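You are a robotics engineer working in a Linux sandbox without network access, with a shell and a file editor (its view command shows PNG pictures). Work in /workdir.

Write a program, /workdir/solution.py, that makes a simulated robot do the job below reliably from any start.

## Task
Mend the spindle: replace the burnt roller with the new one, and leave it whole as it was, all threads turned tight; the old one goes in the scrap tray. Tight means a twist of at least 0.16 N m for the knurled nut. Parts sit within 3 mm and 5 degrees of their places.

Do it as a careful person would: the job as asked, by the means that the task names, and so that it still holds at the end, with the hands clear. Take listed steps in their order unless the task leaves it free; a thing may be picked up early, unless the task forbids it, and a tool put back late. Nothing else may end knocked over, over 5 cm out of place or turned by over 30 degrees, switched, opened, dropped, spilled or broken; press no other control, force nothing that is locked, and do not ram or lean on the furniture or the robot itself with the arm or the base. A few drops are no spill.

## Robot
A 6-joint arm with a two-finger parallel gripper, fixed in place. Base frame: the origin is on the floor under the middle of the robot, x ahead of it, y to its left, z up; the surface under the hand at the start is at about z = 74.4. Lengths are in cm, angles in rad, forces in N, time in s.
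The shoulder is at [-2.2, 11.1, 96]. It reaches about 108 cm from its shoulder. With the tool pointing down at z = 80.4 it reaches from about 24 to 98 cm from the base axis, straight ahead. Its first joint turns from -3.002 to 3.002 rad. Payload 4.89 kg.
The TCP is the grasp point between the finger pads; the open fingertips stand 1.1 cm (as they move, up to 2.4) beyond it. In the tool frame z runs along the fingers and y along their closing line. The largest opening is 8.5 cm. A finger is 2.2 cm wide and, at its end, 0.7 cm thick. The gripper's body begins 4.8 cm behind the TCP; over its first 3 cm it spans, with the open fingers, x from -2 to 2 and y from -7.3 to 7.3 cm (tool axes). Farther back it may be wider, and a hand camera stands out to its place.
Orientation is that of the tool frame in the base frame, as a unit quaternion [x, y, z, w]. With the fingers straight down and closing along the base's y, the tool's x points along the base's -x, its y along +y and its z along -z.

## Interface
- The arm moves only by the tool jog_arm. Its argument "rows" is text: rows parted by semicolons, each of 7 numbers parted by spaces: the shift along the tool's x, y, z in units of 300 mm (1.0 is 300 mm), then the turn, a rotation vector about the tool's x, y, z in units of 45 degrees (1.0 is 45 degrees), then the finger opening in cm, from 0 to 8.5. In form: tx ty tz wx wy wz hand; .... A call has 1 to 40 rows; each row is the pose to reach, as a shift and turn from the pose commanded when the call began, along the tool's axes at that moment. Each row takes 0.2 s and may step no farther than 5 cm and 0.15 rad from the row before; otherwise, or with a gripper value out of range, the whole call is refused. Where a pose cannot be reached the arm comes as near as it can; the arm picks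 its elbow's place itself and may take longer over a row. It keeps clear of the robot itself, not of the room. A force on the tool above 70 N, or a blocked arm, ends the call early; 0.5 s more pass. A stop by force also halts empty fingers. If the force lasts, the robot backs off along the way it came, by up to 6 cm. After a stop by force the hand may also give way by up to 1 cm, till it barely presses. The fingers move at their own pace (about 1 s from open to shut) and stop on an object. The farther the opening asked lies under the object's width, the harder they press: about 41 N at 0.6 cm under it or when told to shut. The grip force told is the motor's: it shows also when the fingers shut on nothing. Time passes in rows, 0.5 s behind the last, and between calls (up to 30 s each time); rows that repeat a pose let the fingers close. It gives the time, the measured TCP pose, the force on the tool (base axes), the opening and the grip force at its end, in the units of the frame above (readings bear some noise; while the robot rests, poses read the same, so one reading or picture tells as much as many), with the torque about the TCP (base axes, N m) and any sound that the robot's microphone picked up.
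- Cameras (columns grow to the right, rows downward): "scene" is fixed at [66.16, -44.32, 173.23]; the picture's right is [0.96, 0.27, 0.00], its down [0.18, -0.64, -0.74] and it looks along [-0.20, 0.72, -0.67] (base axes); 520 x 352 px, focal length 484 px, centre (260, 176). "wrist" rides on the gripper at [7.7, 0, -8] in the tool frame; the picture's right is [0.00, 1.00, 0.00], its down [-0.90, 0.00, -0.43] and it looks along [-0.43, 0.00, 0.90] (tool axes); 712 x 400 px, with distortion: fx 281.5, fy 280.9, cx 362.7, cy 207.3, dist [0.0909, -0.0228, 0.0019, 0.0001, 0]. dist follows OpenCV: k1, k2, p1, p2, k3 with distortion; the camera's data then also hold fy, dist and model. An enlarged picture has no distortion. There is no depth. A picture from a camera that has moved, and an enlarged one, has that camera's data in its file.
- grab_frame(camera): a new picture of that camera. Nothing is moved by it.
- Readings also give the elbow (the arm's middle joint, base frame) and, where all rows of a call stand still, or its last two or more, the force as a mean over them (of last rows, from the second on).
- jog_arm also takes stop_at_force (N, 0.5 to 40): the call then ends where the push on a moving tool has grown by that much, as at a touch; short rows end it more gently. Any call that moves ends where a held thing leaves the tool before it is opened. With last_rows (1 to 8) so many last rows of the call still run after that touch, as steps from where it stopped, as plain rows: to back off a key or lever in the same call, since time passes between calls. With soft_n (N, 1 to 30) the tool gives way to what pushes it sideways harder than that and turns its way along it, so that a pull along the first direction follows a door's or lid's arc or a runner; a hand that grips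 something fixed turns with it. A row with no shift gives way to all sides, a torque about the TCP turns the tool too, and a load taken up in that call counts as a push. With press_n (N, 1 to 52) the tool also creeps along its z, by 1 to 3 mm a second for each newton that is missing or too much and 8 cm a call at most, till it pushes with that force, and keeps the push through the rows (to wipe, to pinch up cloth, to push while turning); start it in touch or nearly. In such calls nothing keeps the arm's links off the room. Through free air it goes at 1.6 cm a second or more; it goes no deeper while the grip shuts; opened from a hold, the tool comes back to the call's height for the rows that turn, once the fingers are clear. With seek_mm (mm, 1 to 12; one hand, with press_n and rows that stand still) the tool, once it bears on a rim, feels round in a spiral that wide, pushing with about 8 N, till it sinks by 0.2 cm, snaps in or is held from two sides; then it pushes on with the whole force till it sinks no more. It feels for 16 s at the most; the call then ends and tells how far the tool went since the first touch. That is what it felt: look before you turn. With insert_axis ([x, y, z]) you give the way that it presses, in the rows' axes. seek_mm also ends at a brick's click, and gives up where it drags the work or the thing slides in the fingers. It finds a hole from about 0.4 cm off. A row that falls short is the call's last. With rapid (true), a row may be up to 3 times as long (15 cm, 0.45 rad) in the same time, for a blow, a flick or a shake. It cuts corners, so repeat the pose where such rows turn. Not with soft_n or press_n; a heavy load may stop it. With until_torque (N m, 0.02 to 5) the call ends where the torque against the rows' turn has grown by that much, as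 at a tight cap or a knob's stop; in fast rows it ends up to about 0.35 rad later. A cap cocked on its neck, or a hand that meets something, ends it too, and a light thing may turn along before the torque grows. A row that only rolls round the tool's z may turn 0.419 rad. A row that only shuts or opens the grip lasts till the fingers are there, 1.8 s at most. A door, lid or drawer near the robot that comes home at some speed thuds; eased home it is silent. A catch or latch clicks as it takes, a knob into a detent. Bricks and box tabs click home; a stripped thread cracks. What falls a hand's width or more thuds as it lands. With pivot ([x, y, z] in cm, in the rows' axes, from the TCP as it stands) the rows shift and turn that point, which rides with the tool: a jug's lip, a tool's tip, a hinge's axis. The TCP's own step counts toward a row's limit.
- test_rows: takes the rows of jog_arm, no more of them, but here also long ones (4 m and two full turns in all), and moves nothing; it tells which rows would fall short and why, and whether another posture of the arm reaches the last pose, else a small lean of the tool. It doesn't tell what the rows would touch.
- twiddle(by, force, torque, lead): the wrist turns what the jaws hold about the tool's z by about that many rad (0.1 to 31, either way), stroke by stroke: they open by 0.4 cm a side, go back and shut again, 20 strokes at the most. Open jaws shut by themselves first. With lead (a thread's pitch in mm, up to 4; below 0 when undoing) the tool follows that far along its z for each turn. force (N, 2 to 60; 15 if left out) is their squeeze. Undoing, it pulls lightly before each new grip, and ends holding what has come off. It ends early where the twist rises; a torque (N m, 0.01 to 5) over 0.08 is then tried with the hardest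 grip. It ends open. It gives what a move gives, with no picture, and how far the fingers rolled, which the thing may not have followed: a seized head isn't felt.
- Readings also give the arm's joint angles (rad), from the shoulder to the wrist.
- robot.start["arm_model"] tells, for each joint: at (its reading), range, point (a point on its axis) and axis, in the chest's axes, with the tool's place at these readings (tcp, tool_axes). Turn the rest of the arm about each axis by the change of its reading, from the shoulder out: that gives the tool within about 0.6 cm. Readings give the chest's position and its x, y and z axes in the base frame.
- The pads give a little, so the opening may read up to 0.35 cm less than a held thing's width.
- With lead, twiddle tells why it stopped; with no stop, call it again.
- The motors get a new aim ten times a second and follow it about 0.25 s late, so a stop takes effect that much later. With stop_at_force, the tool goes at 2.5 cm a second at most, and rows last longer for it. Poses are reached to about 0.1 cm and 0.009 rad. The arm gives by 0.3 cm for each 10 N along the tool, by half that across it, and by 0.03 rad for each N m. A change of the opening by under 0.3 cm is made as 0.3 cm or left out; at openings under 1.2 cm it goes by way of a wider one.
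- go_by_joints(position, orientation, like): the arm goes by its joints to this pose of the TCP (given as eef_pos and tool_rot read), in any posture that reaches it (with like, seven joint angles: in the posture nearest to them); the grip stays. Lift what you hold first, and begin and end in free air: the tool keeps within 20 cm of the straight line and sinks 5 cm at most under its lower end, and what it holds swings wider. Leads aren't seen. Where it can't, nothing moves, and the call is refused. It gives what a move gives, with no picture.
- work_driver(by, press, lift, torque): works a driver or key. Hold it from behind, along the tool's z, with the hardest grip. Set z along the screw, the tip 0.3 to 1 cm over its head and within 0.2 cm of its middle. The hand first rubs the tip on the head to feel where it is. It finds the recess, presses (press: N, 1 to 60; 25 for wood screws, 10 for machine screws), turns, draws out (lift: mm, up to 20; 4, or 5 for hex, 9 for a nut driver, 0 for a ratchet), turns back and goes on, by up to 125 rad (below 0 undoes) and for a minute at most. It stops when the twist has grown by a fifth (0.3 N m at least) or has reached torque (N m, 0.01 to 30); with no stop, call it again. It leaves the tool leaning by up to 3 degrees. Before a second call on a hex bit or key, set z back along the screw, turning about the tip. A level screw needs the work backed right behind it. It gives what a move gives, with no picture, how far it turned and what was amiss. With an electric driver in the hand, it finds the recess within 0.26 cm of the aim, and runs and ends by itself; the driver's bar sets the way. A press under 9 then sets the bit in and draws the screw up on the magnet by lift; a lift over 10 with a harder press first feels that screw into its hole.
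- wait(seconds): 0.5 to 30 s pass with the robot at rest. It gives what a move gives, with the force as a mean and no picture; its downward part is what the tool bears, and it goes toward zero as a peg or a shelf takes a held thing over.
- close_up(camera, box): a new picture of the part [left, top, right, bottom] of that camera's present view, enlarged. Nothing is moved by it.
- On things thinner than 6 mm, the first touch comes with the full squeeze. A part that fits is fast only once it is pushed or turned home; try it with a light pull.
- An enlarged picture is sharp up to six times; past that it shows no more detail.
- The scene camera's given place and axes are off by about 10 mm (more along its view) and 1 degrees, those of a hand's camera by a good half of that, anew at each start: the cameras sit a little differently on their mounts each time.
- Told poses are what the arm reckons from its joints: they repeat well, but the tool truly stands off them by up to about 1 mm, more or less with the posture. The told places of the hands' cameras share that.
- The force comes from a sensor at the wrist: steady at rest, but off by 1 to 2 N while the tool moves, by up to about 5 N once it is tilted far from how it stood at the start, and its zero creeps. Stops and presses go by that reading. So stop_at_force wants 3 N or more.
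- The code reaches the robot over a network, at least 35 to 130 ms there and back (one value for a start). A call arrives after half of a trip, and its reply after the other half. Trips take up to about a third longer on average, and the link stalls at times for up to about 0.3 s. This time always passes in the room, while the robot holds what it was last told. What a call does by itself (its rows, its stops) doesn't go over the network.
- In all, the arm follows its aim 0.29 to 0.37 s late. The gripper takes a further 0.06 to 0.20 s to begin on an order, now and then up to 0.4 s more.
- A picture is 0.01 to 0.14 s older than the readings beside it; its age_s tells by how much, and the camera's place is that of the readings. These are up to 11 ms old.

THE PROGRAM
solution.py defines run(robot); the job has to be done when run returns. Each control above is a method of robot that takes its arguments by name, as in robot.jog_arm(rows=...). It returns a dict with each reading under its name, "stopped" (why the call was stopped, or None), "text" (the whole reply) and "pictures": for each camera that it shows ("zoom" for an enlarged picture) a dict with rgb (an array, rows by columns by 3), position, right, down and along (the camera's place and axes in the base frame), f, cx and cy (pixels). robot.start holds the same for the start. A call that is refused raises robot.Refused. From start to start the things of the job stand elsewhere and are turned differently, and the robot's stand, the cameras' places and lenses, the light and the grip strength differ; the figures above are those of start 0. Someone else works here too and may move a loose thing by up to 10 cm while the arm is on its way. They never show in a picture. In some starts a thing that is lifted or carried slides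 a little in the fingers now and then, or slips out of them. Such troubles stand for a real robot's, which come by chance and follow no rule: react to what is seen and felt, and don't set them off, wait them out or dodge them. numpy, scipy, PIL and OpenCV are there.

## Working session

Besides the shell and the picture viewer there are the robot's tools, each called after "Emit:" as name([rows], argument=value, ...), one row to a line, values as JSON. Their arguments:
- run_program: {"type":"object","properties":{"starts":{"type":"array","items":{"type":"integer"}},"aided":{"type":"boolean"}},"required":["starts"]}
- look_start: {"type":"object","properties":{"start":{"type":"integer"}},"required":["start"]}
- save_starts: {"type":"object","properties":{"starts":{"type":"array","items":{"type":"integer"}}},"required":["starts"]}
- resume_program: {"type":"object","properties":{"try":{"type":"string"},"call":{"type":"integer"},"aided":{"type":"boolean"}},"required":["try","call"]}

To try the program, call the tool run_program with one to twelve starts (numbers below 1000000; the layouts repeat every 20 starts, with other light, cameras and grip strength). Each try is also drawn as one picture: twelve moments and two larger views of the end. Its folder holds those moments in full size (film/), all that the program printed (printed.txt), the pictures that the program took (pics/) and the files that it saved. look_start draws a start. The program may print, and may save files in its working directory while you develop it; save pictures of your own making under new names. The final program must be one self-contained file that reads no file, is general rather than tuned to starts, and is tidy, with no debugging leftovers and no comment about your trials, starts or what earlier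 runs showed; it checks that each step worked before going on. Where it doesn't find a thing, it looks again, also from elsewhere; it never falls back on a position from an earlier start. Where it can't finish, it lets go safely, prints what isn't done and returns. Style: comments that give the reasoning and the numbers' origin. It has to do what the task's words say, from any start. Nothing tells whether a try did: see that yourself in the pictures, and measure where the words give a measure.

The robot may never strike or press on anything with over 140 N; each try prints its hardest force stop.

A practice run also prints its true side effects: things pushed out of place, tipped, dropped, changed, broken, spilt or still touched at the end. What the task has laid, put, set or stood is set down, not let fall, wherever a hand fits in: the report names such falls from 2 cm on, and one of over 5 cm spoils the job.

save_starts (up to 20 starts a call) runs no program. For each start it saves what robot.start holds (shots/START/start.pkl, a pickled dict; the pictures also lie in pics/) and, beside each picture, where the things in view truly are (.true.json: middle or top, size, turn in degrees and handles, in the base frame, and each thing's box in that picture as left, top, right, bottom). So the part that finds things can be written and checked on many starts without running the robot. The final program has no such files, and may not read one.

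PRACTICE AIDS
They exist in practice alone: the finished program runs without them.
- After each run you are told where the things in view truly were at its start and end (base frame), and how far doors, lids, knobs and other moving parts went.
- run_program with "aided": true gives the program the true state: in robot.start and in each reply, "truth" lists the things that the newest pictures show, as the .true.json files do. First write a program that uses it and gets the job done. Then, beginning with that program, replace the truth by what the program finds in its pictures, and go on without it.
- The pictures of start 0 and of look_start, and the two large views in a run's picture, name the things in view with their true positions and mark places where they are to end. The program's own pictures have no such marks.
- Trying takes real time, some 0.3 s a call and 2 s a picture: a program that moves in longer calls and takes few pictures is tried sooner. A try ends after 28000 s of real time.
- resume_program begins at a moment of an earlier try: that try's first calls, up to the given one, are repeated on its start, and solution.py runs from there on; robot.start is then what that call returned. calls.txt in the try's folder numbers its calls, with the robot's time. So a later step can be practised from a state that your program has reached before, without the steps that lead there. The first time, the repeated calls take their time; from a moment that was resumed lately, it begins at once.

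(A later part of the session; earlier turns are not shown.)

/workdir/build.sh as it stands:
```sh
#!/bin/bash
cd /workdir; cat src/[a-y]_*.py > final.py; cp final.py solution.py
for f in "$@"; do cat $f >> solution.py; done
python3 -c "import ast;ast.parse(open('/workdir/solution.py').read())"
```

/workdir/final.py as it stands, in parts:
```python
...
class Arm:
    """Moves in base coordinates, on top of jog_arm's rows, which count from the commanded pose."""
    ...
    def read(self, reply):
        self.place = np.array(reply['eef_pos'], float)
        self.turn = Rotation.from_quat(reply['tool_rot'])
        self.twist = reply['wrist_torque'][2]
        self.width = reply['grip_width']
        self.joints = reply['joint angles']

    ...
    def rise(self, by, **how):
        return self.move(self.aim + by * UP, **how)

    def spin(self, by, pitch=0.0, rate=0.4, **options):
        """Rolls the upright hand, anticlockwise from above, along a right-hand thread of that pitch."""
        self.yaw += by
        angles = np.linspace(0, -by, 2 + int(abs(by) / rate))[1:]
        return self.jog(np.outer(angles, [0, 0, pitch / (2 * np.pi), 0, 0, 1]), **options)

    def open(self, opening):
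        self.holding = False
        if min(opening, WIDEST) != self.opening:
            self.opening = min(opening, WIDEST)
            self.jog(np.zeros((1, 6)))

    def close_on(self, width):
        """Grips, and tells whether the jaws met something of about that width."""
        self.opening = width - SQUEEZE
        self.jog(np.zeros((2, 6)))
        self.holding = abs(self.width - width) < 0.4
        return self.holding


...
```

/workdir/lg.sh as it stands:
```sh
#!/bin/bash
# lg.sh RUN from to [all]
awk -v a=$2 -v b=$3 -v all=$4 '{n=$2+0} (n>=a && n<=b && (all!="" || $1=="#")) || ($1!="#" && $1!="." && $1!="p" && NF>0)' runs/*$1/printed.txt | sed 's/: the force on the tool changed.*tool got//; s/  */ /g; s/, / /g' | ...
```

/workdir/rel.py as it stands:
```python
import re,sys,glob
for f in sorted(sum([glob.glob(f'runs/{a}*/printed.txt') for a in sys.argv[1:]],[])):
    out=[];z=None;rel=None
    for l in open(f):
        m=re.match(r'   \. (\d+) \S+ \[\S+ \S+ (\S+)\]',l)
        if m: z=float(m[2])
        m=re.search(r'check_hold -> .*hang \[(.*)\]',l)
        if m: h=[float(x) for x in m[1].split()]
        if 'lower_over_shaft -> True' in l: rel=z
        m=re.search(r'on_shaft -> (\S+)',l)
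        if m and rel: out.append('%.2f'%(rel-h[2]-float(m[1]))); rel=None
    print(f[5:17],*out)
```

View /workdir/runs/021_start139/film.png

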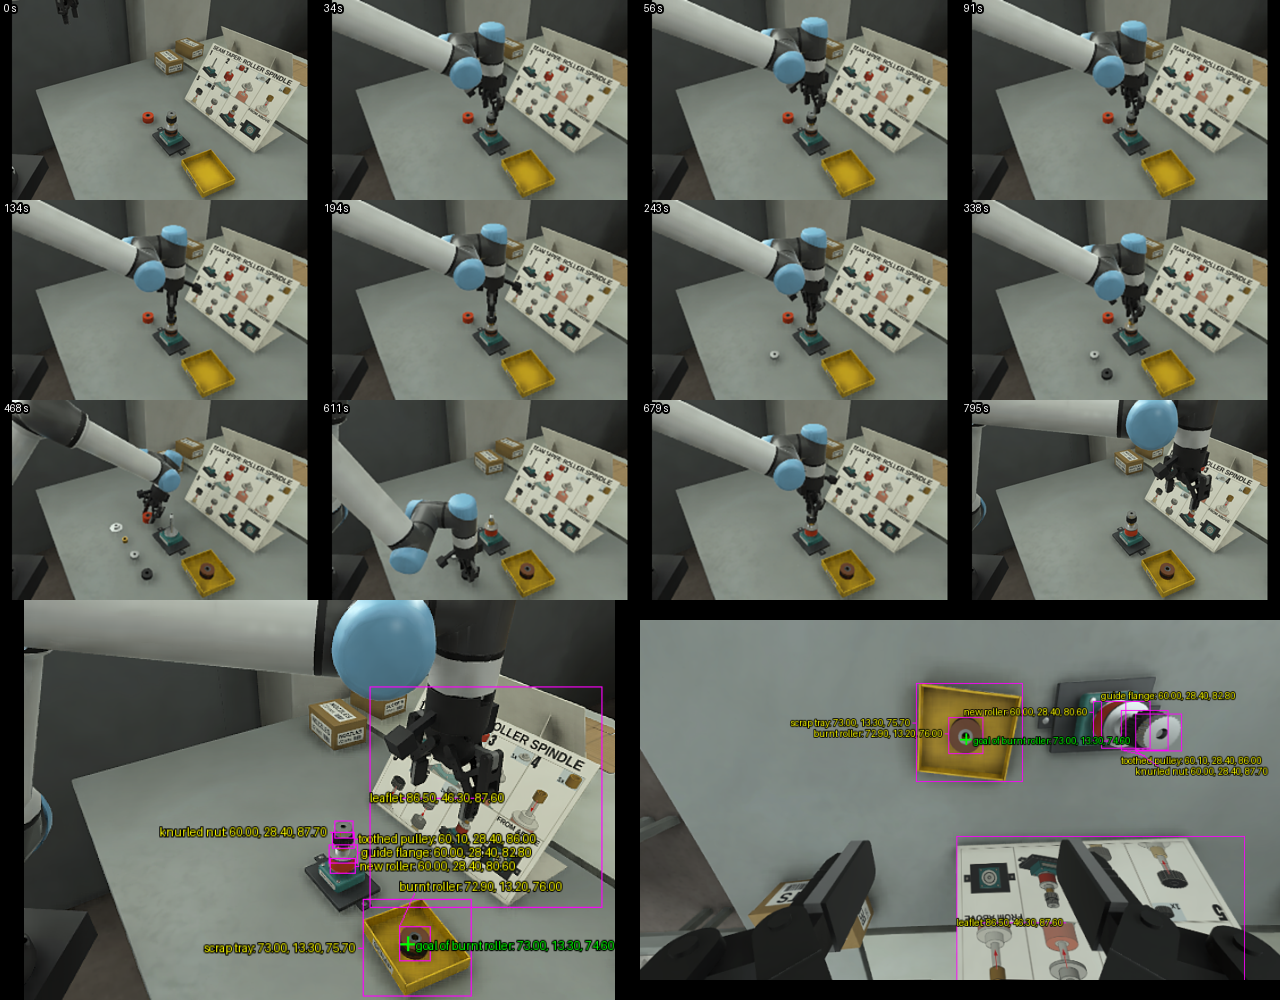

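```bash
cd /workdir && python3 rel.py 021; for s in 139 140 142 157; do grep -h "steady_twist ->" runs/021_start$s/printed.txt | tr '\n' ' '; echo; grep -h "on_shaft ->" runs/021_start$s/printed.txt | awk '{print $5}' | tr '\n' ' '; echo; done; ./lg.sh 021_start139 425 470 all
```

```text
021_start139 -0.09 0.02 0.00 0.00 0.98
021_start140 -0.09 0.10 -0.01 0.02 0.82
021_start142 -0.14 0.00 0.02 0.04 0.91
021_start157 -0.14 0.01 0.02 0.05 0.82
#     446 steady_twist -> -0.03 #     456 steady_twist -> 0.22 #     461 steady_twist -> 0.24 
88.63 86.78 86.79 85.19 83.63 82.03 82.03 83.62 85.19 86.78 88.63 
#     421 steady_twist -> -0.00 #     432 steady_twist -> 0.25 
88.24 86.23 86.25 84.73 83.22 81.71 81.72 83.24 84.73 86.24 87.97 
#     438 steady_twist -> 0.00 #     449 steady_twist -> 0.22 #     454 steady_twist -> 0.22 #     459 steady_twist -> 0.24 #     464 steady_twist -> 0.24 #     469 steady_twist -> 0.26 
88.69 86.90 86.88 85.36 83.80 82.26 82.26 83.81 85.34 86.88 88.72 
#     408 steady_twist -> -0.01 #     417 steady_twist -> 0.22 #     422 steady_twist -> 0.24 #     427 steady_twist -> 0.25 
87.29 85.55 85.55 84.06 82.57 81.03 81.06 82.56 84.04 85.52 87.31 
 . 425 713.7 [60.08 28.31 90.39] q6 2.847 F [0.8 -0.4 0.2] T [0.08 0.1 -0.01] w 4.35 0.1
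 . 426 717.4 [60.07 28.33 90.4] q6 -2.854 F [0.2 -0.1 0.4] T [0.02 0.02 -0.02] w 4.35 0.0
 . 427 719.6 [60.07 28.38 90.39] q6 -2.854 F [0.3 -0.6 0.6] T [0.1 0.05 0.0] w 3.25 21.5
 . 428 723.2 [60.04 28.42 90.28] q6 2.848 F [0.5 2.3 1.8] T [0.09 -0.01 0.01] w 3.25 21.2
 . 429 724.3 [60.05 28.3 90.29] q6 2.848 F [0.2 0.0 0.9] T [0.01 0.03 -0.02] w 4.41 0.0
 . 430 728.0 [60.01 28.32 90.29] q6 -2.852 F [0.2 0.3 1.2] T [-0.03 0.03 -0.02] w 4.41 0.0
 . 431 730.2 [60.03 28.39 90.3] q6 -2.852 F [-0.1 0.6 0.7] T [-0.06 0.0 -0.01] w 3.28 21.4
 . 432 734.3 [60.0 28.38 90.19] q6 2.852 F [-0.7 0.6 0.7] T [0.02 -0.06 0.02] w 3.28 21.6
 . 433 735.6 [60.03 28.3 90.16] q6 2.85 F [-0.1 0.3 1.0] T [-0.03 -0.02 -0.02] w 4.32 0.1
 . 434 739.3 [60.01 28.32 90.16] q6 -2.85 F [-0.1 -0.3 0.6] T [0.05 -0.02 -0.02] w 4.32 0.0
 . 435 740.8 [60.01 28.38 90.21] q6 -2.85 F [0.2 2.6 1.3] T [0.08 -0.02 -0.03] w 3.28 25.4
 . 436 745.6 [60.02 28.39 90.06] q6 2.848 F [0.3 -0.3 0.9] T [0.05 0.05 0.01] w 3.28 25.0
 . 437 746.7 [60.02 28.4 90.06] q6 2.848 F [0.1 -0.5 1.1] T [0.07 0.02 -0.02] w 4.32 0.1
 . 438 750.5 [60.03 28.34 90.09] q6 -2.847 F [-0.4 -0.6 1.1] T [0.08 -0.07 -0.02] w 4.32 0.0
 . 439 752.0 [60.03 28.4 90.1] q6 -2.848 F [-0.6 0.0 3.5] T [0.07 -0.03 -0.02] w 3.28 27.6
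 . 440 754.7 [60.02 28.39 90.07] q6 -1.524 F [1.3 0.4 1.2] T [0.03 0.13 -0.21] w 3.28 28.0 stopped in row 11: the torque grew by the amount asked; the commanded pose is now the measured one
# 440 tighten ()
 . 441 756.0 [60.02 28.39 90.07] q6 -1.538 F [0.4 0.1 0.3] T [-0.02 0.07 -0.01] w 4.32 0.0
 . 442 757.1 [60.02 28.39 90.07] q6 -0.998 F [0.1 0.0 1.1] T [0.0 0.0 -0.02] w 4.32 0.1
# 442 steady_twist ()
 . 443 758.0 [60.02 28.39 90.07] q6 -1.002 F [0.1 0.1 1.0] T [0.0 0.01 -0.03] w 4.32 0.1
 . 444 758.9 [60.02 28.39 90.07] q6 -1.002 F [-0.1 -0.2 1.1] T [0.03 -0.01 -0.03] w 4.32 0.1
 . 445 759.8 [60.02 28.39 90.07] q6 -1.002 F [0.0 0.1 0.9] T [0.0 -0.01 -0.03] w 4.32 0.1
 . 446 760.6 [60.02 28.39 90.07] q6 -1.002 F [0.0 -0.2 1.0] T [0.03 0.0 -0.02] w 4.32 0.0
# 446 steady_twist -> -0.03
 . 447 761.5 [60.02 28.39 90.07] q6 -1.002 F [-0.1 0.0 0.9] T [0.0 -0.01 -0.03] w 4.32 0.0
 . 448 763.7 [60.02 28.39 90.08] q6 -1.002 F [0.0 -0.2 1.0] T [0.03 -0.01 -0.03] w 3.28 28.1
 . 449 764.6 [60.02 28.39 90.08] q6 -0.976 F [0.2 -0.1 0.6] T [0.01 0.0 0.15] w 3.28 27.4
 . 450 765.5 [60.02 28.39 90.08] q6 -0.946 F [0.0 0.0 -0.1] T [-0.03 -0.01 0.2] w 3.28 28.1
 . 451 766.4 [60.02 28.39 90.08] q6 -0.916 F [0.4 0.1 0.0] T [-0.03 0.03 0.21] w 3.28 28.7
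 . 452 767.2 [60.02 28.39 90.08] q6 -0.887 F [0.1 0.0 0.4] T [-0.03 0.0 0.23] w 3.28 28.1
# 452 steady_twist ()
 . 453 768.1 [60.02 28.39 90.08] q6 -0.887 F [0.1 -0.1 0.3] T [-0.01 0.0 0.21] w 3.28 27.8
 . 454 769.0 [60.02 28.39 90.08] q6 -0.887 F [0.1 -0.1 0.3] T [-0.01 0.0 0.23] w 3.28 28.2
 . 455 769.9 [60.02 28.39 90.08] q6 -0.885 F [0.1 -0.1 0.4] T [-0.01 0.0 0.2] w 3.28 28.1
 . 456 770.8 [60.02 28.39 90.08] q6 -0.885 F [0.2 -0.3 0.3] T [0.03 0.0 0.24] w 3.28 27.8
# 456 steady_twist -> 0.22
 . 457 771.7 [60.02 28.39 90.07] q6 -0.859 F [-0.1 -0.5 0.7] T [0.05 -0.02 0.26] w 3.28 28.4
# 457 steady_twist ()
 . 458 772.6 [60.02 28.39 90.07] q6 -0.859 F [0.0 -0.2 0.8] T [0.02 0.0 0.24] w 3.28 27.9
 . 459 773.5 [60.02 28.39 90.07] q6 -0.857 F [-0.1 -0.3 0.5] T [0.05 -0.02 0.26] w 3.28 28.1
 . 460 774.4 [60.02 28.39 90.07] q6 -0.857 F [0.1 -0.2 0.6] T [0.03 0.01 0.26] w 3.28 27.9
 . 461 775.3 [60.02 28.39 90.07] q6 -0.857 F [0.1 -0.3 0.9] T [0.05 0.01 0.19] w 3.28 27.7
# 461 steady_twist -> 0.24
# 461 tighten -> True
 . 462 776.6 [60.02 28.39 90.08] q6 -0.848 F [-0.1 -0.2 0.6] T [0.06 -0.01 -0.01] w 4.81 0.0
# 462 fit -> True
# 462 on_shaft (knurled nut)
# 462 feel ([60.02 28.37 74.32] 90.56 88.16)
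 . 463 777.7 [60.04 28.37 92.99] q6 -0.848 F [0.4 -0.9 0.1] T [0.12 0.07 -0.03] w 4.84 0.1
 . 464 779.0 [60.04 28.37 93.0] q6 -0.848 F [0.2 -0.7 0.0] T [0.09 0.03 -0.03] w 1.45 0.0
 . 465 781.4 [60.04 28.4 91.03] q6 -0.848 F [0.3 -0.2 1.6] T [0.02 0.02 -0.02] w 1.45 0.0 stopped in row 9
 . 466 782.3 [60.04 28.36 91.44] q6 -0.836 F [-0.1 -0.1 0.3] T [0.02 -0.01 -0.03] w 1.45 0.0
 . 467 784.1 [60.03 28.38 91.03] q6 -0.84 F [-0.2 -0.1 1.4] T [0.03 -0.02 -0.02] w 1.45 0.2 stopped in row 7
 . 468 785.0 [60.01 28.39 91.44] q6 -0.84 F [0.3 0.5 -0.1] T [-0.08 0.05 -0.03] w 1.45 0.1
# 468 feel -> 88.63
# 468 on_shaft -> 88.63
# 468 check_scrap (burnt roller)
# 468 find_tray ()
 . 469 785.9 [60.01 28.38 94.27] q6 -0.84 F [-0.2 0.1 0.6] T [0.0 -0.02 -0.04] w 1.45 0.0
 . 470 789.0 [72.98 13.34 107.28] q6 -0.609 F [0.0 -0.1 0.9] T [0.0 0.0 -0.03] w 1.45 0.1
The spindle is mended its nut is tight and the burnt roller is in the scrap tray.
SUMMARY calls 475 t 795.2 todo 0 twist (0.24 0.22) scatter 0.012 after_drop:tooth@159 pecks3:knurl@402
```

Emit:
run_program(starts=[141,143,144,145,146,147,148,149,150,151,152,153])

```text
start 141: the program ran to its end; ended at 760 s after 454 calls; force stops 0; side effects: none; picture: runs/022_start141/film.png
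truly, at the start (base frame, cm): new roller middle [34.5, 65.2, 76.2], turned -133.0 degrees; guide flange middle [33.4, 56.1, 83.0], turned -31.0 degrees; brass spacer middle [33.4, 56.1, 84.5], turned -31.0 degrees; toothed pulley middle [33.4, 56.1, 86.1], turned -31.0 degrees; knurled nut middle [33.4, 56.1, 87.7], turned -31.0 degrees; burnt roller middle [33.4, 56.1, 80.9], turned -31.0 degrees; scrap tray top [39.8, 37.7, 75.2], turned -9.0 degrees
truly, at the end (base frame, cm): new roller middle [33.4, 56.2, 80.9], turned -121.0 degrees; guide flange middle [33.4, 56.2, 83.0], turned -32.0 degrees; brass spacer middle [33.4, 56.2, 84.5], turned -31.0 degrees; toothed pulley middle [33.4, 56.1, 86.1], turned -31.0 degrees; knurled nut middle [33.4, 56.1, 87.7], turned -170.0 degrees; burnt roller middle [39.8, 37.7, 76.5], turned -25.0 degrees; scrap tray top [39.8, 37.7, 75.2], turned -9.0 degrees; scrap tray middle [39.8, 37.7, 76.5], turned -9.0 degrees; leaflet middle [48.9, 74.4, 88.1], turned -33.0 degrees
                                                                                                                                                                                                                                                                                                                                                                                                                                                                                                                                                                                                                                                                                                                                                                                                                                                                                                                                                                                                                                                                                                                                                                                                                                                                                                                                                                                                           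                                                                                                                                                                                                                                                                                                                                                                                                                                                                                                                                                                                                                                                                                                                                                                                                                                                                                                                                                                                                                                                                            
SUMMARY calls 454 t 760.3 todo 0 twist (0.27 0.24) scatter 0.016 no-thread_takes:knurl@390 pecks6:knurl@388

start 143: the program ran to its end; ended at 752 s after 461 calls; force stops 0; side effects: none; picture: runs/022_start143/film.png
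truly, at the start (base frame, cm): new roller middle [38.9, 39.6, 75.8], turned 160.0 degrees; guide flange middle [60.7, 41.9, 82.7], turned -41.0 degrees; brass spacer middle [60.7, 41.9, 84.3], turned -41.0 degrees; toothed pulley middle [60.7, 41.9, 85.8], turned -41.0 degrees; knurled nut middle [60.7, 41.9, 87.5], turned 84.0 degrees; burnt roller middle [60.7, 41.9, 80.6], turned -41.0 degrees; scrap tray top [82.0, 27.4, 74.7], turned -67.0 degrees
truly, at the end (base frame, cm): new roller middle [60.7, 41.9, 80.6], turned 156.0 degrees; guide flange middle [60.8, 41.9, 82.7], turned -41.0 degrees; brass spacer middle [60.8, 41.9, 84.3], turned -42.0 degrees; toothed pulley middle [60.7, 41.9, 85.8], turned -41.0 degrees; knurled nut middle [60.7, 41.9, 87.5], turned 166.0 degrees; burnt roller middle [82.1, 27.4, 76.1], turned -35.0 degrees; scrap tray top [82.0, 27.4, 74.7], turned -67.0 degrees; scrap tray middle [82.0, 27.4, 75.9], turned -67.0 degrees
                                                                                                                                                                                                                                                                                                                                                                                                                                                                                                                                                                                                                                                                                                                                                                                                                                                                                                                                                                                                                                                                                                                                                                                                                                                                                                                                                                                                                                                                     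                                                                                                                                                                                                                                                                                                                                                                                                                                                                                                                                                                                                                                                                                                                                                                                                                                                                                                                                                                                                                         
SUMMARY calls 461 t 752.2 todo 0 twist (0.26 0.23) scatter 0.018 no-sight:knurl@354 pecks3:knurl@379

start 144: the program ran to its end; ended at 805 s after 450 calls; force stops 0; side effects: none; picture: runs/022_start144/film.png
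truly, at the start (base frame, cm): new roller middle [58.1, 37.9, 76.0], turned -73.0 degrees; guide flange middle [59.7, 48.0, 83.2], turned -44.0 degrees; brass spacer middle [59.7, 48.0, 84.8], turned -44.0 degrees; toothed pulley middle [59.7, 48.0, 86.4], turned -44.0 degrees; knurled nut middle [59.7, 48.0, 88.3], turned -138.0 degrees; burnt roller middle [59.7, 48.0, 81.0], turned -44.0 degrees; scrap tray top [66.3, 25.7, 75.0], turned -35.0 degrees
truly, at the end (base frame, cm): new roller middle [59.7, 48.0, 81.0], turned 67.0 degrees; guide flange middle [59.7, 48.1, 83.2], turned -45.0 degrees; brass spacer middle [59.7, 48.1, 84.8], turned -67.0 degrees; toothed pulley middle [59.7, 48.0, 86.4], turned -44.0 degrees; knurled nut middle [59.7, 48.0, 88.2], turned 5.0 degrees; burnt roller middle [66.1, 25.7, 76.4], turned -56.0 degrees; scrap tray top [66.3, 25.7, 75.0], turned -35.0 degrees; scrap tray middle [66.3, 25.7, 76.3], turned -35.0 degrees; leaflet middle [81.9, 58.3, 87.9], turned -56.0 degrees
                                                                                                                                                                                                                                                                                                                                                                                                                                                                                                                                                                                                                                                                                                                                                                                                                                                                                                                                                                                                                                                                                                                                                                                                                                                                                                                                                                                                             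                                                                                                                                                                                                                                                                                                                                                                                                                                                                                                                                                                                                                                                                                                                                                                                                                                                                                                                                                                                                                                                                                 
SUMMARY calls 450 t 804.7 todo 0 twist (0.24 0.22) scatter 0.010 no-sight:brass@301 pecks3:knurl@381

start 145: the program ran to its end; ended at 813 s after 488 calls; force stops 0; side effects: none; picture: runs/022_start145/film.png
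truly, at the start (base frame, cm): new roller middle [53.4, 44.5, 76.3], turned -124.0 degrees; guide flange middle [59.6, 31.9, 83.5], turned -49.0 degrees; brass spacer middle [59.6, 31.9, 85.1], turned -49.0 degrees; toothed pulley middle [59.6, 31.9, 86.7], turned -49.0 degrees; knurled nut middle [59.6, 31.9, 88.5], turned -158.0 degrees; burnt roller middle [59.6, 31.9, 81.3], turned -49.0 degrees; scrap tray top [73.6, 14.0, 75.2], turned -65.0 degrees; scrap tray middle [73.6, 14.0, 76.4], turned -65.0 degrees
truly, at the end (base frame, cm): new roller middle [59.6, 31.9, 81.3], turned -121.0 degrees; guide flange middle [59.6, 32.0, 83.5], turned -68.0 degrees; brass spacer middle [59.6, 32.0, 85.1], turned -49.0 degrees; toothed pulley middle [59.6, 32.0, 86.7], turned -50.0 degrees; knurled nut middle [59.6, 31.9, 88.4], turned 90.0 degrees; burnt roller middle [73.7, 13.9, 76.6], turned -66.0 degrees; scrap tray top [73.6, 14.0, 75.2], turned -65.0 degrees; scrap tray middle [73.6, 14.0, 76.4], turned -65.0 degrees; leaflet middle [76.0, 47.7, 88.1], turned -48.0 degrees
                                                                                                                                                                                                                                                                                                                                                                                                                                                                                                                                                                                                                                                                                                                                                                                                                                                                                                                                                                                                                                                                                                                                                                                                                                                                                                                                             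                                                                                                                                                                                                                                                                                                                                                                                                                                                                                                                                                                                                                                                                                                                                                                                                                                                                                                                                                                                                                                                                                                          
SUMMARY calls 488 t 812.6 todo 0 twist (0.26 -0.00) scatter 0.017 after_drop:guide@280 no-sight:tooth@360 pecks5:tooth@385 pecks3:knurl@420

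start 146: the program ran to its end; ended at 769 s after 467 calls; force stops 0; side effects: none; picture: runs/022_start146/film.png
truly, at the start (base frame, cm): new roller middle [41.8, 52.6, 75.9], turned -45.0 degrees; guide flange middle [56.9, 53.8, 83.0], turned -35.0 degrees; brass spacer middle [56.9, 53.8, 84.6], turned -35.0 degrees; toothed pulley middle [56.9, 53.8, 86.2], turned -35.0 degrees; knurled nut middle [56.9, 53.8, 87.9], turned -35.0 degrees; burnt roller middle [56.9, 53.8, 80.9], turned -35.0 degrees; scrap tray top [71.0, 35.6, 74.9], turned -2.0 degrees
truly, at the end (base frame, cm): new roller middle [56.9, 53.8, 80.9], turned -47.0 degrees; guide flange middle [56.8, 53.8, 83.0], turned -34.0 degrees; brass spacer middle [56.9, 53.8, 84.6], turned -42.0 degrees; toothed pulley middle [56.8, 53.8, 86.2], turned -38.0 degrees; knurled nut middle [56.9, 53.8, 88.0], turned 162.0 degrees; burnt roller middle [71.0, 35.5, 76.2], turned -7.0 degrees; scrap tray top [71.0, 35.6, 74.9], turned -2.0 degrees; scrap tray middle [71.0, 35.6, 75.9], turned -2.0 degrees
                                                                                                                                                                                                                                                                                                                                                                                                                                                                                                                                                                                                                                                                                                                                                                                                                                                                                                                                                                                                                                                                                                                                                                                                                                                                                                                          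                                                                                                                                                                                                                                                                                                                                                                                                                                                                                                                                                                                                                                                                                                                                                                                                                                                                                                                                                                                                                                                                                                                                    
SUMMARY calls 467 t 769.4 todo 0 twist (0.27 0.23) scatter 0.029 pecks4:new@257 no-sight:tooth@339 pecks5:tooth@364 pecks3:knurl@399

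start 147: the program ran to its end; ended at 840 s after 504 calls; force stops 0; side effects: none; picture: runs/022_start147/film.png
truly, at the start (base frame, cm): new roller middle [43.2, 44.2, 74.5], turned -116.0 degrees; guide flange middle [47.3, 54.9, 81.3], turned -41.0 degrees; brass spacer middle [47.3, 54.9, 82.8], turned -41.0 degrees; toothed pulley middle [47.3, 54.9, 84.3], turned -41.0 degrees; knurled nut middle [47.3, 54.9, 85.9], turned -41.0 degrees; burnt roller middle [47.3, 54.9, 79.2], turned -41.0 degrees; scrap tray top [57.1, 37.6, 73.6], turned -24.0 degrees; scrap tray middle [57.1, 37.6, 74.8], turned -24.0 degrees
truly, at the end (base frame, cm): new roller middle [47.3, 54.9, 79.2], turned -90.0 degrees; guide flange middle [47.3, 54.9, 81.3], turned -42.0 degrees; brass spacer middle [47.3, 54.9, 82.8], turned -52.0 degrees; toothed pulley middle [47.3, 54.9, 84.3], turned -41.0 degrees; knurled nut middle [47.3, 54.9, 85.9], turned -119.0 degrees; burnt roller middle [57.0, 37.6, 74.9], turned -27.0 degrees; scrap tray top [57.1, 37.6, 73.6], turned -24.0 degrees; scrap tray middle [57.1, 37.6, 74.8], turned -24.0 degrees; leaflet middle [72.1, 69.1, 86.5], turned -25.0 degrees
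                                                                                                                                                                                                                                                                                                                                                                                                                                                                                                                                                                                                                                                                                                                                                                                                                                                                                                                                                                                                                                                                                                                                                                                                                                                                                                                                                                                                                                                                                                                                                                                                                                                                                                                                                                                                                                                                                                                                                                                                                                                                                                                                                                                                                                                                                                                                                                                                                                                                                            
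SUMMARY calls 504 t 839.7 todo 0 twist (0.38 0.24) scatter 0.023 after_drop:guide@216 pecks3:knurl@401

start 148: the program ran to its end; ended at 736 s after 451 calls; force stops 0; side effects: none; picture: runs/022_start148/film.png
truly, at the start (base frame, cm): new roller middle [60.6, 16.6, 74.8], turned 67.0 degrees; guide flange middle [65.7, 22.7, 81.5], turned -58.0 degrees; brass spacer middle [65.7, 22.7, 83.0], turned -58.0 degrees; toothed pulley middle [65.7, 22.7, 84.5], turned -58.0 degrees; knurled nut middle [65.7, 22.7, 86.2], turned 139.0 degrees; burnt roller middle [65.7, 22.7, 79.5], turned -58.0 degrees; scrap tray top [76.4, 3.9, 73.9], turned -36.0 degrees; scrap tray middle [76.4, 3.9, 75.1], turned -36.0 degrees
truly, at the end (base frame, cm): new roller middle [65.7, 22.7, 79.5], turned -129.0 degrees; guide flange middle [65.8, 22.7, 81.5], turned -58.0 degrees; brass spacer middle [65.8, 22.7, 83.0], turned -58.0 degrees; toothed pulley middle [65.7, 22.7, 84.5], turned -64.0 degrees; knurled nut middle [65.7, 22.7, 86.2], turned -127.0 degrees; burnt roller middle [76.4, 3.9, 75.2], turned -38.0 degrees; scrap tray top [76.4, 3.9, 73.9], turned -36.0 degrees; scrap tray middle [76.4, 3.9, 75.1], turned -36.0 degrees
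                                                                                                                                                                                                                                                                                                                                                                                                                                                                                                                                                                                                                                                                                                                                                                                                                                                                                                                                                                                                                                                                                                                                                                                                                                                                                                                                                                                                                                                                                                                                                                                                                                                                                                                                                                                                                                                                                                                                                                                                                                                                                                                                                                                                                                                                                                                                                                                                                                                                                                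                 
SUMMARY calls 451 t 736.2 todo 0 twist (0.34 0.27) scatter 0.020 pecks3:knurl@361

start 149: the program ran to its end; ended at 729 s after 424 calls; force stops 0; side effects: none; picture: runs/022_start149/film.png
truly, at the start (base frame, cm): new roller middle [39.7, 40.9, 76.1], turned 93.0 degrees; guide flange middle [55.3, 37.2, 82.8], turned -48.0 degrees; brass spacer middle [55.3, 37.2, 84.3], turned -48.0 degrees; toothed pulley middle [55.3, 37.2, 85.8], turned -48.0 degrees; knurled nut middle [55.3, 37.2, 87.4], turned -48.0 degrees; burnt roller middle [55.3, 37.2, 80.8], turned -48.0 degrees; scrap tray top [62.0, 18.5, 75.2], turned -47.0 degrees; scrap tray middle [62.0, 18.5, 76.4], turned -47.0 degrees
truly, at the end (base frame, cm): new roller middle [55.3, 37.2, 80.8], turned 88.0 degrees; guide flange middle [55.3, 37.2, 82.8], turned -56.0 degrees; brass spacer middle [55.3, 37.2, 84.3], turned -48.0 degrees; toothed pulley middle [55.3, 37.2, 85.8], turned -48.0 degrees; knurled nut middle [55.3, 37.2, 87.4], turned -3.0 degrees; burnt roller middle [62.0, 18.5, 76.5], turned -50.0 degrees; scrap tray top [62.0, 18.5, 75.2], turned -47.0 degrees; scrap tray middle [62.0, 18.5, 76.4], turned -47.0 degrees; leaflet middle [82.9, 47.6, 88.1], turned -57.0 degrees
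                                                                                                                                                                                                                                                                                                                                                                                                                                                                                                                                                                                                                                                                                                                                                                                                                                                                                                                                                                                                                                                                                                                                                                                                                                                                                                                                                                                                                                                                                                                                                                                                                                                                                                                                                                                                                                                                                                                                                                                                                                                                                                                                                                                                                                                                                                                                                                                                                                                                                                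                 
SUMMARY calls 424 t 728.6 todo 0 twist (0.26 0.23) scatter 0.023 pecks3:knurl@358

start 150: the program ran to its end; ended at 859 s after 491 calls; force stops 0; side effects: none; picture: runs/022_start150/film.png
truly, at the start (base frame, cm): new roller middle [50.1, 61.7, 75.0], turned 74.0 degrees; guide flange middle [62.7, 40.2, 81.8], turned -55.0 degrees; brass spacer middle [62.7, 40.2, 83.3], turned -55.0 degrees; toothed pulley middle [62.7, 40.2, 84.8], turned -55.0 degrees; knurled nut middle [62.7, 40.2, 86.4], turned -55.0 degrees; burnt roller middle [62.7, 40.2, 79.7], turned -55.0 degrees; scrap tray top [60.0, 21.1, 74.1], turned -56.0 degrees
truly, at the end (base frame, cm): new roller middle [62.7, 40.1, 79.7], turned 79.0 degrees; guide flange middle [62.7, 40.2, 81.8], turned -56.0 degrees; brass spacer middle [62.7, 40.1, 83.3], turned -52.0 degrees; toothed pulley middle [62.6, 40.2, 84.8], turned -48.0 degrees; knurled nut middle [62.7, 40.2, 86.4], turned 127.0 degrees; burnt roller middle [60.0, 21.2, 75.4], turned -54.0 degrees; scrap tray top [60.0, 21.1, 74.1], turned -56.0 degrees; scrap tray middle [60.0, 21.1, 75.3], turned -56.0 degrees; leaflet middle [85.2, 42.3, 87.0], turned -62.0 degrees
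                                                                                                                                                                                                                                                                                                                                                                                                                                                                                                                                                                                                                                                                                                                                                                                                                                                                                                                                                                                                                                                                                                                                                                                                                                                                                                                                                                                                                                                                                                                                                                                                                                                                                                                                                                                                                                                                                                                                                                                                                                                                                                                                                                                                                                                                                                                                                                                                                                                    
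SUMMARY calls 491 t 859.3 todo 0 twist (0.26 0.01) scatter 0.020 after_drop:burnt@228 after_drop:brass@330 no-sight:brass@354 pecks3:knurl@434

start 151: the program ran to its end; ended at 714 s after 423 calls; force stops 0; side effects: none; picture: runs/022_start151/film.png
truly, at the start (base frame, cm): new roller middle [43.3, 51.3, 76.0], turned -92.0 degrees; guide flange middle [55.8, 52.7, 82.6], turned -35.0 degrees; brass spacer middle [55.8, 52.7, 84.1], turned -35.0 degrees; toothed pulley middle [55.8, 52.7, 85.6], turned -35.0 degrees; knurled nut middle [55.8, 52.7, 87.2], turned -35.0 degrees; burnt roller middle [55.8, 52.7, 80.6], turned -35.0 degrees; scrap tray top [79.0, 40.1, 75.0], turned -23.0 degrees
truly, at the end (base frame, cm): new roller middle [55.8, 52.7, 80.6], turned -90.0 degrees; guide flange middle [55.8, 52.8, 82.6], turned -35.0 degrees; brass spacer middle [55.8, 52.8, 84.1], turned -34.0 degrees; toothed pulley middle [55.8, 52.7, 85.6], turned -36.0 degrees; knurled nut middle [55.8, 52.7, 87.2], turned 40.0 degrees; burnt roller middle [78.9, 40.1, 76.3], turned -7.0 degrees; scrap tray top [79.0, 40.1, 75.0], turned -23.0 degrees; scrap tray middle [79.0, 40.1, 76.2], turned -23.0 degrees
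                                                                                                                                                                                                                                                                                                                                                                                                                                                                                                                                                                                                                                                                                                                                                                                                                                                                                                                                                                                                                                                                                                                                                                                                                                                                                                                                                                                                                                                                                                                                                                                                                                                                                                                                                                                                                                                                                                                                                                                                                                                                                                                                                                                                                                                                                                                                                                                                                                                                                                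                 
SUMMARY calls 423 t 714.2 todo 0 twist (0.24 0.22) scatter 0.012 pecks3:knurl@357

start 152: the program ran to its end; ended at 871 s after 553 calls; force stops 0; side effects: none; picture: runs/022_start152/film.png
truly, at the start (base frame, cm): new roller middle [61.3, 46.8, 76.4], turned -163.0 degrees; guide flange middle [63.3, 34.8, 83.4], turned -52.0 degrees; brass spacer middle [63.3, 34.8, 85.0], turned -52.0 degrees; toothed pulley middle [63.3, 34.8, 86.6], turned -52.0 degrees; knurled nut middle [63.3, 34.8, 88.4], turned 158.0 degrees; burnt roller middle [63.3, 34.8, 81.3], turned -52.0 degrees; scrap tray top [73.4, 12.4, 75.3], turned -58.0 degrees; scrap tray middle [73.4, 12.4, 76.5], turned -58.0 degrees
truly, at the end (base frame, cm): new roller middle [63.3, 34.8, 81.3], turned 166.0 degrees; guide flange middle [63.3, 34.8, 83.4], turned -32.0 degrees; brass spacer middle [63.3, 34.8, 85.0], turned -53.0 degrees; toothed pulley middle [63.4, 34.8, 86.6], turned -92.0 degrees; knurled nut middle [63.3, 34.8, 88.3], turned 146.0 degrees; burnt roller middle [73.3, 12.5, 76.7], turned -52.0 degrees; scrap tray top [73.4, 12.4, 75.3], turned -58.0 degrees; scrap tray middle [73.4, 12.4, 76.5], turned -58.0 degrees
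                                                                                                                                                                                                                                                                                                                                                                                                                                                                                                                                                                                                                                                                                                                                                                                                                                                                                                                                                                                                                                                                                                                                                                                                                                                                                                                                                                                                                                                                                                                                                                                                                                                                                                                                                                                                                                                                                                                                                                                                                                                                                                                                                                                                                                                                                                                                                                                                                                                     
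SUMMARY calls 553 t 870.8 todo 0 twist (0.26 0.24) scatter 0.012 after_drop:guide@267 no-grip:tooth@348 after_drop:knurl@400 pecks3:knurl@484

start 153: the program ran to its end; ended at 742 s after 422 calls; force stops 0; side effects: none; picture: runs/022_start153/film.png
truly, at the start (base frame, cm): new roller middle [21.0, 49.5, 75.6], turned -108.0 degrees; guide flange middle [34.6, 55.2, 82.8], turned -33.0 degrees; toothed pulley middle [34.6, 55.2, 86.0], turned -33.0 degrees; knurled nut middle [34.6, 55.2, 87.7], turned 57.0 degrees; burnt roller middle [34.6, 55.2, 80.6], turned -33.0 degrees; scrap tray top [39.8, 40.0, 74.6], turned -68.0 degrees
truly, at the end (base frame, cm): new roller middle [34.6, 55.2, 80.6], turned -110.0 degrees; guide flange middle [34.7, 55.2, 82.8], turned -33.0 degrees; toothed pulley middle [34.6, 55.2, 86.0], turned -32.0 degrees; knurled nut middle [34.6, 55.2, 87.7], turned -108.0 degrees; burnt roller middle [39.7, 40.0, 76.0], turned -68.0 degrees; scrap tray top [39.8, 40.0, 74.6], turned -68.0 degrees; scrap tray middle [39.8, 40.0, 75.6], turned -68.0 degrees; leaflet middle [51.2, 76.6, 87.5], turned -23.0 degrees
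                                                                                                                                                                                                                                                                                                                                                                                                                                                                                                                                                                                                                                                                                                                                                                                                                                                                                                                                                                                                                                                                                                                                                                                                                                                                                                                                                                                                                                                                                                                                                                                                                                                                                                                                                                                                                                                                                                                                                                                                                                                                                                                                                                                                                                                                                                                                                                                                                                                                                                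                
SUMMARY calls 422 t 741.5 todo 0 twist (0.26 -0.00) scatter 0.025 pecks3:knurl@365
```

```bash
cd /workdir && python3 rel.py 022; for s in 141 143 144 145 146 147 148 149 150 151 152 153; do echo -n "$s: "; grep -h "steady_twist ->" runs/022_start$s/printed.txt | awk '{print $5}' | tr '\n' ' '; echo -n " | "; grep -h "on_shaft ->" runs/022_start$s/printed.txt | awk '{print $5}' | tr '\n' ' '; echo; done; ./lg.sh 022_start147 436 492 all | grep -v "^#" | cut -c1-110
```

```text
022_start141 -0.12 -0.02 -0.04 0.01 0.67
022_start143 -0.13 0.02 0.04 0.02 0.91
022_start144 -0.05 0.01 0.04 0.02 0.97
022_start145 -0.07 -0.06 -0.02 0.10 0.91
022_start146 -0.15 0.06 0.04 0.06 0.94
022_start147 -0.11 -0.01 -0.02 0.01 1.02
022_start148 -0.17 -0.01 0.02 0.03 0.66
022_start149 -0.14 -0.01 0.02 -0.01 0.65
022_start150 -0.14 0.01 -0.03 -0.01 0.79
022_start151 -0.12 0.02 0.02 0.00 0.66
022_start152 -0.12 0.14 -0.00 0.13 0.74
022_start153 -0.11 -0.02 0.01 0.04 0.82
141: 0.01 0.24 0.27  | 88.63 86.87 86.90 85.34 83.85 82.31 82.32 83.86 85.36 86.87 88.63 
143: 0.00 0.23 0.23 0.26  | 88.38 86.56 86.57 85.00 83.48 81.92 81.93 83.47 85.00 86.56 88.35 
144: -0.01 0.22 0.24  | 89.22 87.26 87.25 85.67 84.06 82.46 82.45 84.05 85.67 87.24 89.12 
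145: -0.00 0.26  | 89.43 87.48 87.48 85.88 84.29 82.70 82.67 84.31 85.88 87.47 89.34 
146: 0.00 0.23 0.27  | 88.90 87.05 87.06 85.48 83.89 82.32 82.32 83.88 85.47 87.07 88.90 
147: 0.01 0.24 0.23 0.26 0.24 0.24 0.24 0.38  | 86.91 85.18 85.18 83.66 82.14 82.16 80.66 80.66 82.16 83.66 85.17 86.90 
148: 0.03 0.26 0.27 0.26 0.27 0.27 0.34  | 87.14 85.33 85.33 83.83 82.34 80.89 80.86 82.36 83.84 85.33 87.08 
149: 0.00 0.23 0.26  | 88.22 86.48 86.49 85.01 83.51 82.04 82.04 83.51 85.01 86.51 88.22 
150: 0.01 0.26  | 87.26 85.54 85.53 84.02 82.53 81.05 81.03 81.05 82.53 84.03 85.53 87.27 
151: -0.01 0.22 0.24  | 88.08 86.35 86.36 84.88 83.41 81.93 81.93 83.40 84.89 86.38 88.08 
152: -0.01 0.24 0.24 0.26  | 89.36 87.43 87.46 85.89 84.30 82.72 82.73 84.29 85.87 87.44 89.27 
153: -0.00 0.26  | 88.67 86.77 86.76 85.18 83.62 82.02 82.02 83.60 85.20 86.77 88.62 
 . 436 761.8 [47.4 54.89 88.44] q6 2.85 F [0.2 -0.3 1.1] T [0.06 0.03 0.03] w 4.24 0.1
 . 437 765.4 [47.44 54.87 88.45] q6 -2.854 F [-0.6 0.3 0.6] T [-0.06 -0.08 0.0] w 4.24 0.0
 . 438 767.6 [47.42 54.9 88.46] q6 -2.854 F [-0.2 0.5 0.6] T [-0.05 -0.04 0.01] w 3.12 39.7
 . 439 772.6 [47.43 54.91 88.4] q6 -0.07 F [0.5 0.9 0.3] T [0.04 -0.07 -0.12] w 3.12 39.4 stopped in row 21: t
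 . 440 773.9 [47.43 54.91 88.4] q6 -0.08 F [0.0 0.1 0.6] T [-0.02 -0.01 0.01] w 4.19 0.0
 . 441 775.2 [47.42 54.91 88.41] q6 -0.998 F [0.3 -0.5 1.2] T [0.08 0.06 0.02] w 4.19 0.0
 . 442 776.1 [47.42 54.91 88.41] q6 -0.997 F [0.5 -0.3 1.7] T [0.05 0.08 0.02] w 4.19 0.1
 . 443 777.0 [47.42 54.91 88.41] q6 -0.997 F [0.3 -0.4 1.6] T [0.06 0.05 0.01] w 4.19 0.0
 . 444 777.9 [47.42 54.91 88.41] q6 -0.997 F [0.3 -0.2 1.5] T [0.03 0.05 0.01] w 4.19 0.0
 . 445 778.7 [47.42 54.91 88.41] q6 -0.997 F [0.1 -0.5 1.5] T [0.08 0.02 0.02] w 4.19 0.1
 . 446 779.6 [47.42 54.91 88.41] q6 -0.997 F [0.3 -0.5 1.4] T [0.08 0.06 0.01] w 4.19 0.0
 . 447 781.7 [47.4 54.91 88.41] q6 -0.997 F [0.7 -0.4 1.7] T [0.08 0.11 0.0] w 3.04 31.8
 . 448 782.6 [47.4 54.91 88.41] q6 -0.97 F [0.2 -0.7 1.0] T [0.11 0.01 0.1] w 3.04 31.1
 . 449 783.5 [47.4 54.92 88.41] q6 -0.946 F [-0.1 -0.1 0.4] T [0.0 -0.02 0.16] w 3.04 31.1
 . 450 784.4 [47.4 54.92 88.41] q6 -0.916 F [0.4 -0.5 0.4] T [0.08 0.02 0.16] w 3.04 31.1
 . 451 785.3 [47.4 54.92 88.41] q6 -0.885 F [0.0 -0.7 0.8] T [0.09 -0.02 0.2] w 3.04 31.0
 . 452 786.1 [47.41 54.92 88.41] q6 -0.853 F [0.4 -0.1 0.2] T [0.02 0.0 0.22] w 3.01 31.2
 . 453 787.0 [47.41 54.93 88.41] q6 -0.824 F [-0.3 -0.3 0.8] T [0.05 -0.07 0.24] w 3.01 31.3
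 . 454 787.9 [47.41 54.93 88.41] q6 -0.794 F [-0.4 -0.3 0.8] T [0.06 -0.1 0.25] w 3.01 31.0
 . 455 788.8 [47.41 54.93 88.41] q6 -0.766 F [0.0 -0.3 0.7] T [0.04 -0.03 0.25] w 3.01 30.7
 . 456 789.7 [47.41 54.93 88.41] q6 -0.738 F [0.6 -0.1 0.4] T [0.01 0.05 0.27] w 3.01 31.3
 . 457 790.5 [47.41 54.93 88.41] q6 -0.738 F [0.7 0.1 0.6] T [-0.02 0.07 0.26] w 3.01 30.8
 . 458 791.4 [47.41 54.93 88.41] q6 -0.738 F [0.3 0.1 0.3] T [-0.04 0.02 0.27] w 3.01 30.6
 . 459 792.3 [47.41 54.93 88.41] q6 -0.738 F [0.3 -0.2 0.6] T [0.02 0.01 0.24] w 3.01 30.9
 . 460 793.2 [47.41 54.93 88.41] q6 -0.738 F [0.5 -0.2 0.5] T [0.03 0.06 0.19] w 3.01 31.0
 . 461 794.1 [47.41 54.93 88.41] q6 -0.71 F [0.9 0.1 1.6] T [-0.04 0.08 0.28] w 3.01 31.1
 . 462 794.9 [47.41 54.93 88.41] q6 -0.709 F [1.0 0.0 1.5] T [-0.01 0.08 0.25] w 3.01 31.2
 . 463 795.8 [47.41 54.93 88.41] q6 -0.709 F [0.9 0.0 1.4] T [-0.02 0.07 0.21] w 3.01 30.7
 . 464 796.7 [47.41 54.93 88.41] q6 -0.709 F [0.8 0.3 1.3] T [-0.05 0.05 0.24] w 3.01 30.9
 . 465 797.6 [47.41 54.93 88.41] q6 -0.709 F [0.7 0.2 1.4] T [-0.03 0.04 0.22] w 3.01 30.7
 . 466 798.5 [47.41 54.94 88.41] q6 -0.681 F [0.7 -0.1 0.9] T [0.02 0.06 0.31] w 3.04 31.8
 . 467 799.3 [47.41 54.94 88.41] q6 -0.681 F [0.7 -0.1 0.8] T [0.03 0.07 0.26] w 3.04 30.4
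 . 468 800.2 [47.41 54.94 88.41] q6 -0.679 F [0.3 0.0 0.7] T [0.02 -0.01 0.28] w 3.04 31.1
 . 469 801.1 [47.41 54.94 88.41] q6 -0.679 F [0.6 -0.1 0.8] T [0.02 0.04 0.27] w 3.04 31.2
 . 470 802.0 [47.41 54.94 88.41] q6 -0.679 F [0.4 0.0 0.7] T [0.01 -0.01 0.24] w 3.04 31.1
 . 471 802.9 [47.41 54.94 88.41] q6 -0.651 F [0.5 -0.5 1.1] T [0.05 0.03 0.31] w 3.04 31.3
 . 472 803.7 [47.41 54.94 88.41] q6 -0.651 F [0.4 -0.5 0.8] T [0.06 0.01 0.26] w 3.04 31.1
 . 473 804.6 [47.41 54.94 88.41] q6 -0.649 F [0.5 -0.7 1.2] T [0.07 0.02 0.29] w 3.04 30.9
 . 474 805.5 [47.41 54.94 88.41] q6 -0.649 F [0.3 -0.6 1.1] T [0.07 -0.02 0.22] w 3.04 31.0
 . 475 806.4 [47.41 54.94 88.41] q6 -0.649 F [0.0 -0.4 0.8] T [0.04 -0.06 0.21] w 3.04 31.3
 . 476 807.3 [47.41 54.94 88.41] q6 -0.621 F [-0.1 -0.5 1.3] T [0.04 -0.05 0.31] w 3.04 30.7
 . 477 808.1 [47.41 54.94 88.41] q6 -0.62 F [-0.1 -0.4 1.5] T [0.04 -0.07 0.26] w 3.04 31.0
 . 478 809.0 [47.41 54.94 88.41] q6 -0.62 F [-0.1 -0.3 1.4] T [0.05 -0.06 0.23] w 3.04 31.4
 . 479 809.9 [47.41 54.94 88.41] q6 -0.62 F [0.2 -0.3 1.1] T [0.03 -0.03 0.25] w 3.04 31.8
 . 480 810.8 [47.41 54.94 88.41] q6 -0.62 F [-0.2 -0.3 1.3] T [0.03 -0.08 0.21] w 3.04 31.1
 . 481 811.7 [47.41 54.94 88.41] q6 -0.592 F [0.1 -0.4 1.1] T [0.03 -0.01 0.32] w 3.04 31.0
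 . 482 812.5 [47.41 54.94 88.41] q6 -0.592 F [0.4 -0.4 0.7] T [0.04 0.04 0.25] w 3.04 31.5
 . 483 813.4 [47.41 54.94 88.41] q6 -0.59 F [0.2 -0.2 1.0] T [0.01 -0.01 0.31] w 3.04 31.2
 . 484 814.3 [47.41 54.94 88.41] q6 -0.59 F [0.1 -0.1 1.1] T [-0.02 -0.02 0.19] w 3.04 30.8
 . 485 815.2 [47.41 54.94 88.41] q6 -0.59 F [-0.1 0.0 1.0] T [-0.02 -0.06 0.21] w 3.04 31.1
 . 486 816.1 [47.43 54.95 88.41] q6 -0.565 F [0.3 -0.5 0.6] T [0.06 -0.01 0.41] w 3.04 31.1
 . 487 816.9 [47.43 54.95 88.41] q6 -0.564 F [0.3 -0.4 0.6] T [0.06 -0.01 0.38] w 3.04 31.4
 . 488 817.8 [47.43 54.95 88.41] q6 -0.564 F [0.3 -0.1 0.6] T [0.02 0.0 0.42] w 3.04 31.3
 . 489 818.7 [47.43 54.95 88.41] q6 -0.564 F [0.6 -0.3 0.5] T [0.03 0.04 0.38] w 3.04 31.5
 . 490 819.6 [47.43 54.95 88.41] q6 -0.564 F [0.6 -0.2 0.4] T [0.02 0.03 0.33] w 3.04 31.4
 . 491 820.9 [47.35 54.89 88.39] q6 -0.55 F [0.7 -0.9 0.8] T [0.12 0.1 0.01] w 4.67 0.0
 . 492 821.9 [47.35 54.89 91.24] q6 -0.546 F [-0.1 -0.3 0.2] T [0.03 -0.01 0.02] w 4.67 0.2
The spindle is mended its nut is tight and the burnt roller is in the scrap tray.
SUMMARY calls 504 t 839.7 todo 0 twist (0.38 0.24) scatter 0.023 after_drop:guide@216 pecks3:knurl@401
```

```bash
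cd /workdir && cat > dev_tw.py <<'EOF'


def run(robot):
    arm = Arm(robot)
    def nut():
        r = robot.grab_frame(camera='wrist')
        return [(t.get('turn'), t.get('turn_deg'), t.get('centre')) for t in r['truth'] if 'nut' in t['name']]
    print([t for t in robot.grab_frame(camera='wrist')['truth'] if 'nut' in t['name']])
    arm.opening = 4.19
    arm.close_on(3.17)
    out = []
    for i in range(24):
        arm.spin(-0.04)
        r = robot.grab_frame(camera='wrist')
        t = [t for t in r['truth'] if 'nut' in t['name']][0]
        out.append((arm.joints[-1], arm.twist, [v for k, v in t.items() if 'turn' in k or 'yaw' in k]))
    print(out)
    arm.open(5)
    arm.rise(10)
EOF
./build.sh dev_tw.py
```

```text
(no output)
```

Emit:
resume_program(try="022_start147", call=446, aided=true)

```text
start 147: the program ran to its end; ended at 807 s after 52 calls; force stops 0; side effects: none; picture: runs/023_start147/film.png
truly, at the start (base frame, cm): new roller middle [43.2, 44.2, 74.5], turned -116.0 degrees; guide flange middle [47.3, 54.9, 81.3], turned -41.0 degrees; brass spacer middle [47.3, 54.9, 82.8], turned -41.0 degrees; toothed pulley middle [47.3, 54.9, 84.3], turned -41.0 degrees; knurled nut middle [47.3, 54.9, 85.9], turned -41.0 degrees; burnt roller middle [47.3, 54.9, 79.2], turned -41.0 degrees; scrap tray top [57.1, 37.6, 73.6], turned -24.0 degrees; scrap tray middle [57.1, 37.6, 74.8], turned -24.0 degrees
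truly, at the end (base frame, cm): new roller middle [47.3, 54.9, 79.2], turned -90.0 degrees; guide flange middle [47.3, 54.9, 81.3], turned -42.0 degrees; toothed pulley middle [47.3, 54.9, 84.3], turned -41.0 degrees; knurled nut middle [47.3, 54.9, 85.9], turned -119.0 degrees; burnt roller middle [57.0, 37.6, 74.9], turned -27.0 degrees; scrap tray top [57.1, 37.6, 73.6], turned -24.0 degrees; scrap tray middle [57.1, 37.6, 74.8], turned -24.0 degrees; leaflet middle [72.1, 69.1, 86.5], turned -25.0 degrees
[{'name': 'knurled nut', 'centre': [47.3, 54.9, 86.0], 'size': [3.1, 3.1, 1.7], 'yaw': -99.0, 'tilt': 0, 'foot_top_z': [85.1, 86.8]}]
[(-0.963, 0.13, [-99.0]), (-0.925, 0.15, [-101.0]), (-0.883, 0.18, [-103.0]), (-0.845, 0.2, [-105.0]), (-0.806, 0.23, [-107.0]), (-0.77, 0.26, [-109.0]), (-0.731, 0.29, [-111.0]), (-0.689, 0.31, [-113.0]), (-0.651, 0.29, [-115.0]), (-0.611, 0.29, [-117.0]), (-0.572, 0.4, [-119.0]), (-0.538, 0.49, [-119.0]), (-0.496, 0.39, [-119.0]), (-0.454, 0.37, [-119.0]), (-0.41, 0.36, [-119.0]), (-0.368, 0.32, [-119.0]), (-0.33, 0.28, [-119.0]), (-0.291, 0.22, [-119.0]), (-0.25, 0.18, [-119.0]), (-0.204, 0.12, [-119.0]), (-0.161, 0.03, [-119.0]), (-0.122, 0.02, [-119.0]), (-0.087, 0.2, [-119.0]), (-0.052, 0.36, [-119.0])]
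```

```bash
cd /workdir && ./build.sh dev.py && cat > unused.py <<'EOF'
import ast,re,collections
s=open('final.py').read(); t=ast.parse(s)
names=collections.Counter()
for n in ast.walk(t):
    if isinstance(n,ast.Name) and isinstance(n.ctx,ast.Load): names[n.id]+=1
    if isinstance(n,ast.Attribute) and isinstance(n.ctx,ast.Load): names[n.attr]+=1
for n in ast.walk(t):
    if isinstance(n,(ast.FunctionDef,ast.ClassDef)) and not names[n.name]: print('def',n.name)
    if isinstance(n,ast.Name) and isinstance(n.ctx,ast.Store) and not names[n.id] and n.id!='_': print('name',n.id,n.lineno)
    if isinstance(n,ast.Attribute) and isinstance(n.ctx,ast.Store) and not names[n.attr]: print('attr',n.attr,n.lineno)
    if isinstance(n,(ast.Import,ast.ImportFrom)):
        for a in n.names:
            if not names[a.asname or a.name]: print('import',a.name)
    if isinstance(n,ast.FunctionDef):
        loads={m.id for m in ast.walk(n) if isinstance(m,ast.Name) and isinstance(m.ctx,ast.Load)}
        for m in ast.walk(n):
            if isinstance(m,ast.Name) and isinstance(m.ctx,ast.Store) and m.id not in loads and m.id!='_': print('local',n.name,m.id,m.lineno)
        for a in n.args.args:
            if a.arg not in loads and a.arg!='self': print('arg',n.name,a.arg)
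EOF
python3 unused.py
```

```text
def run
name SEAT_RADIUS 36
```

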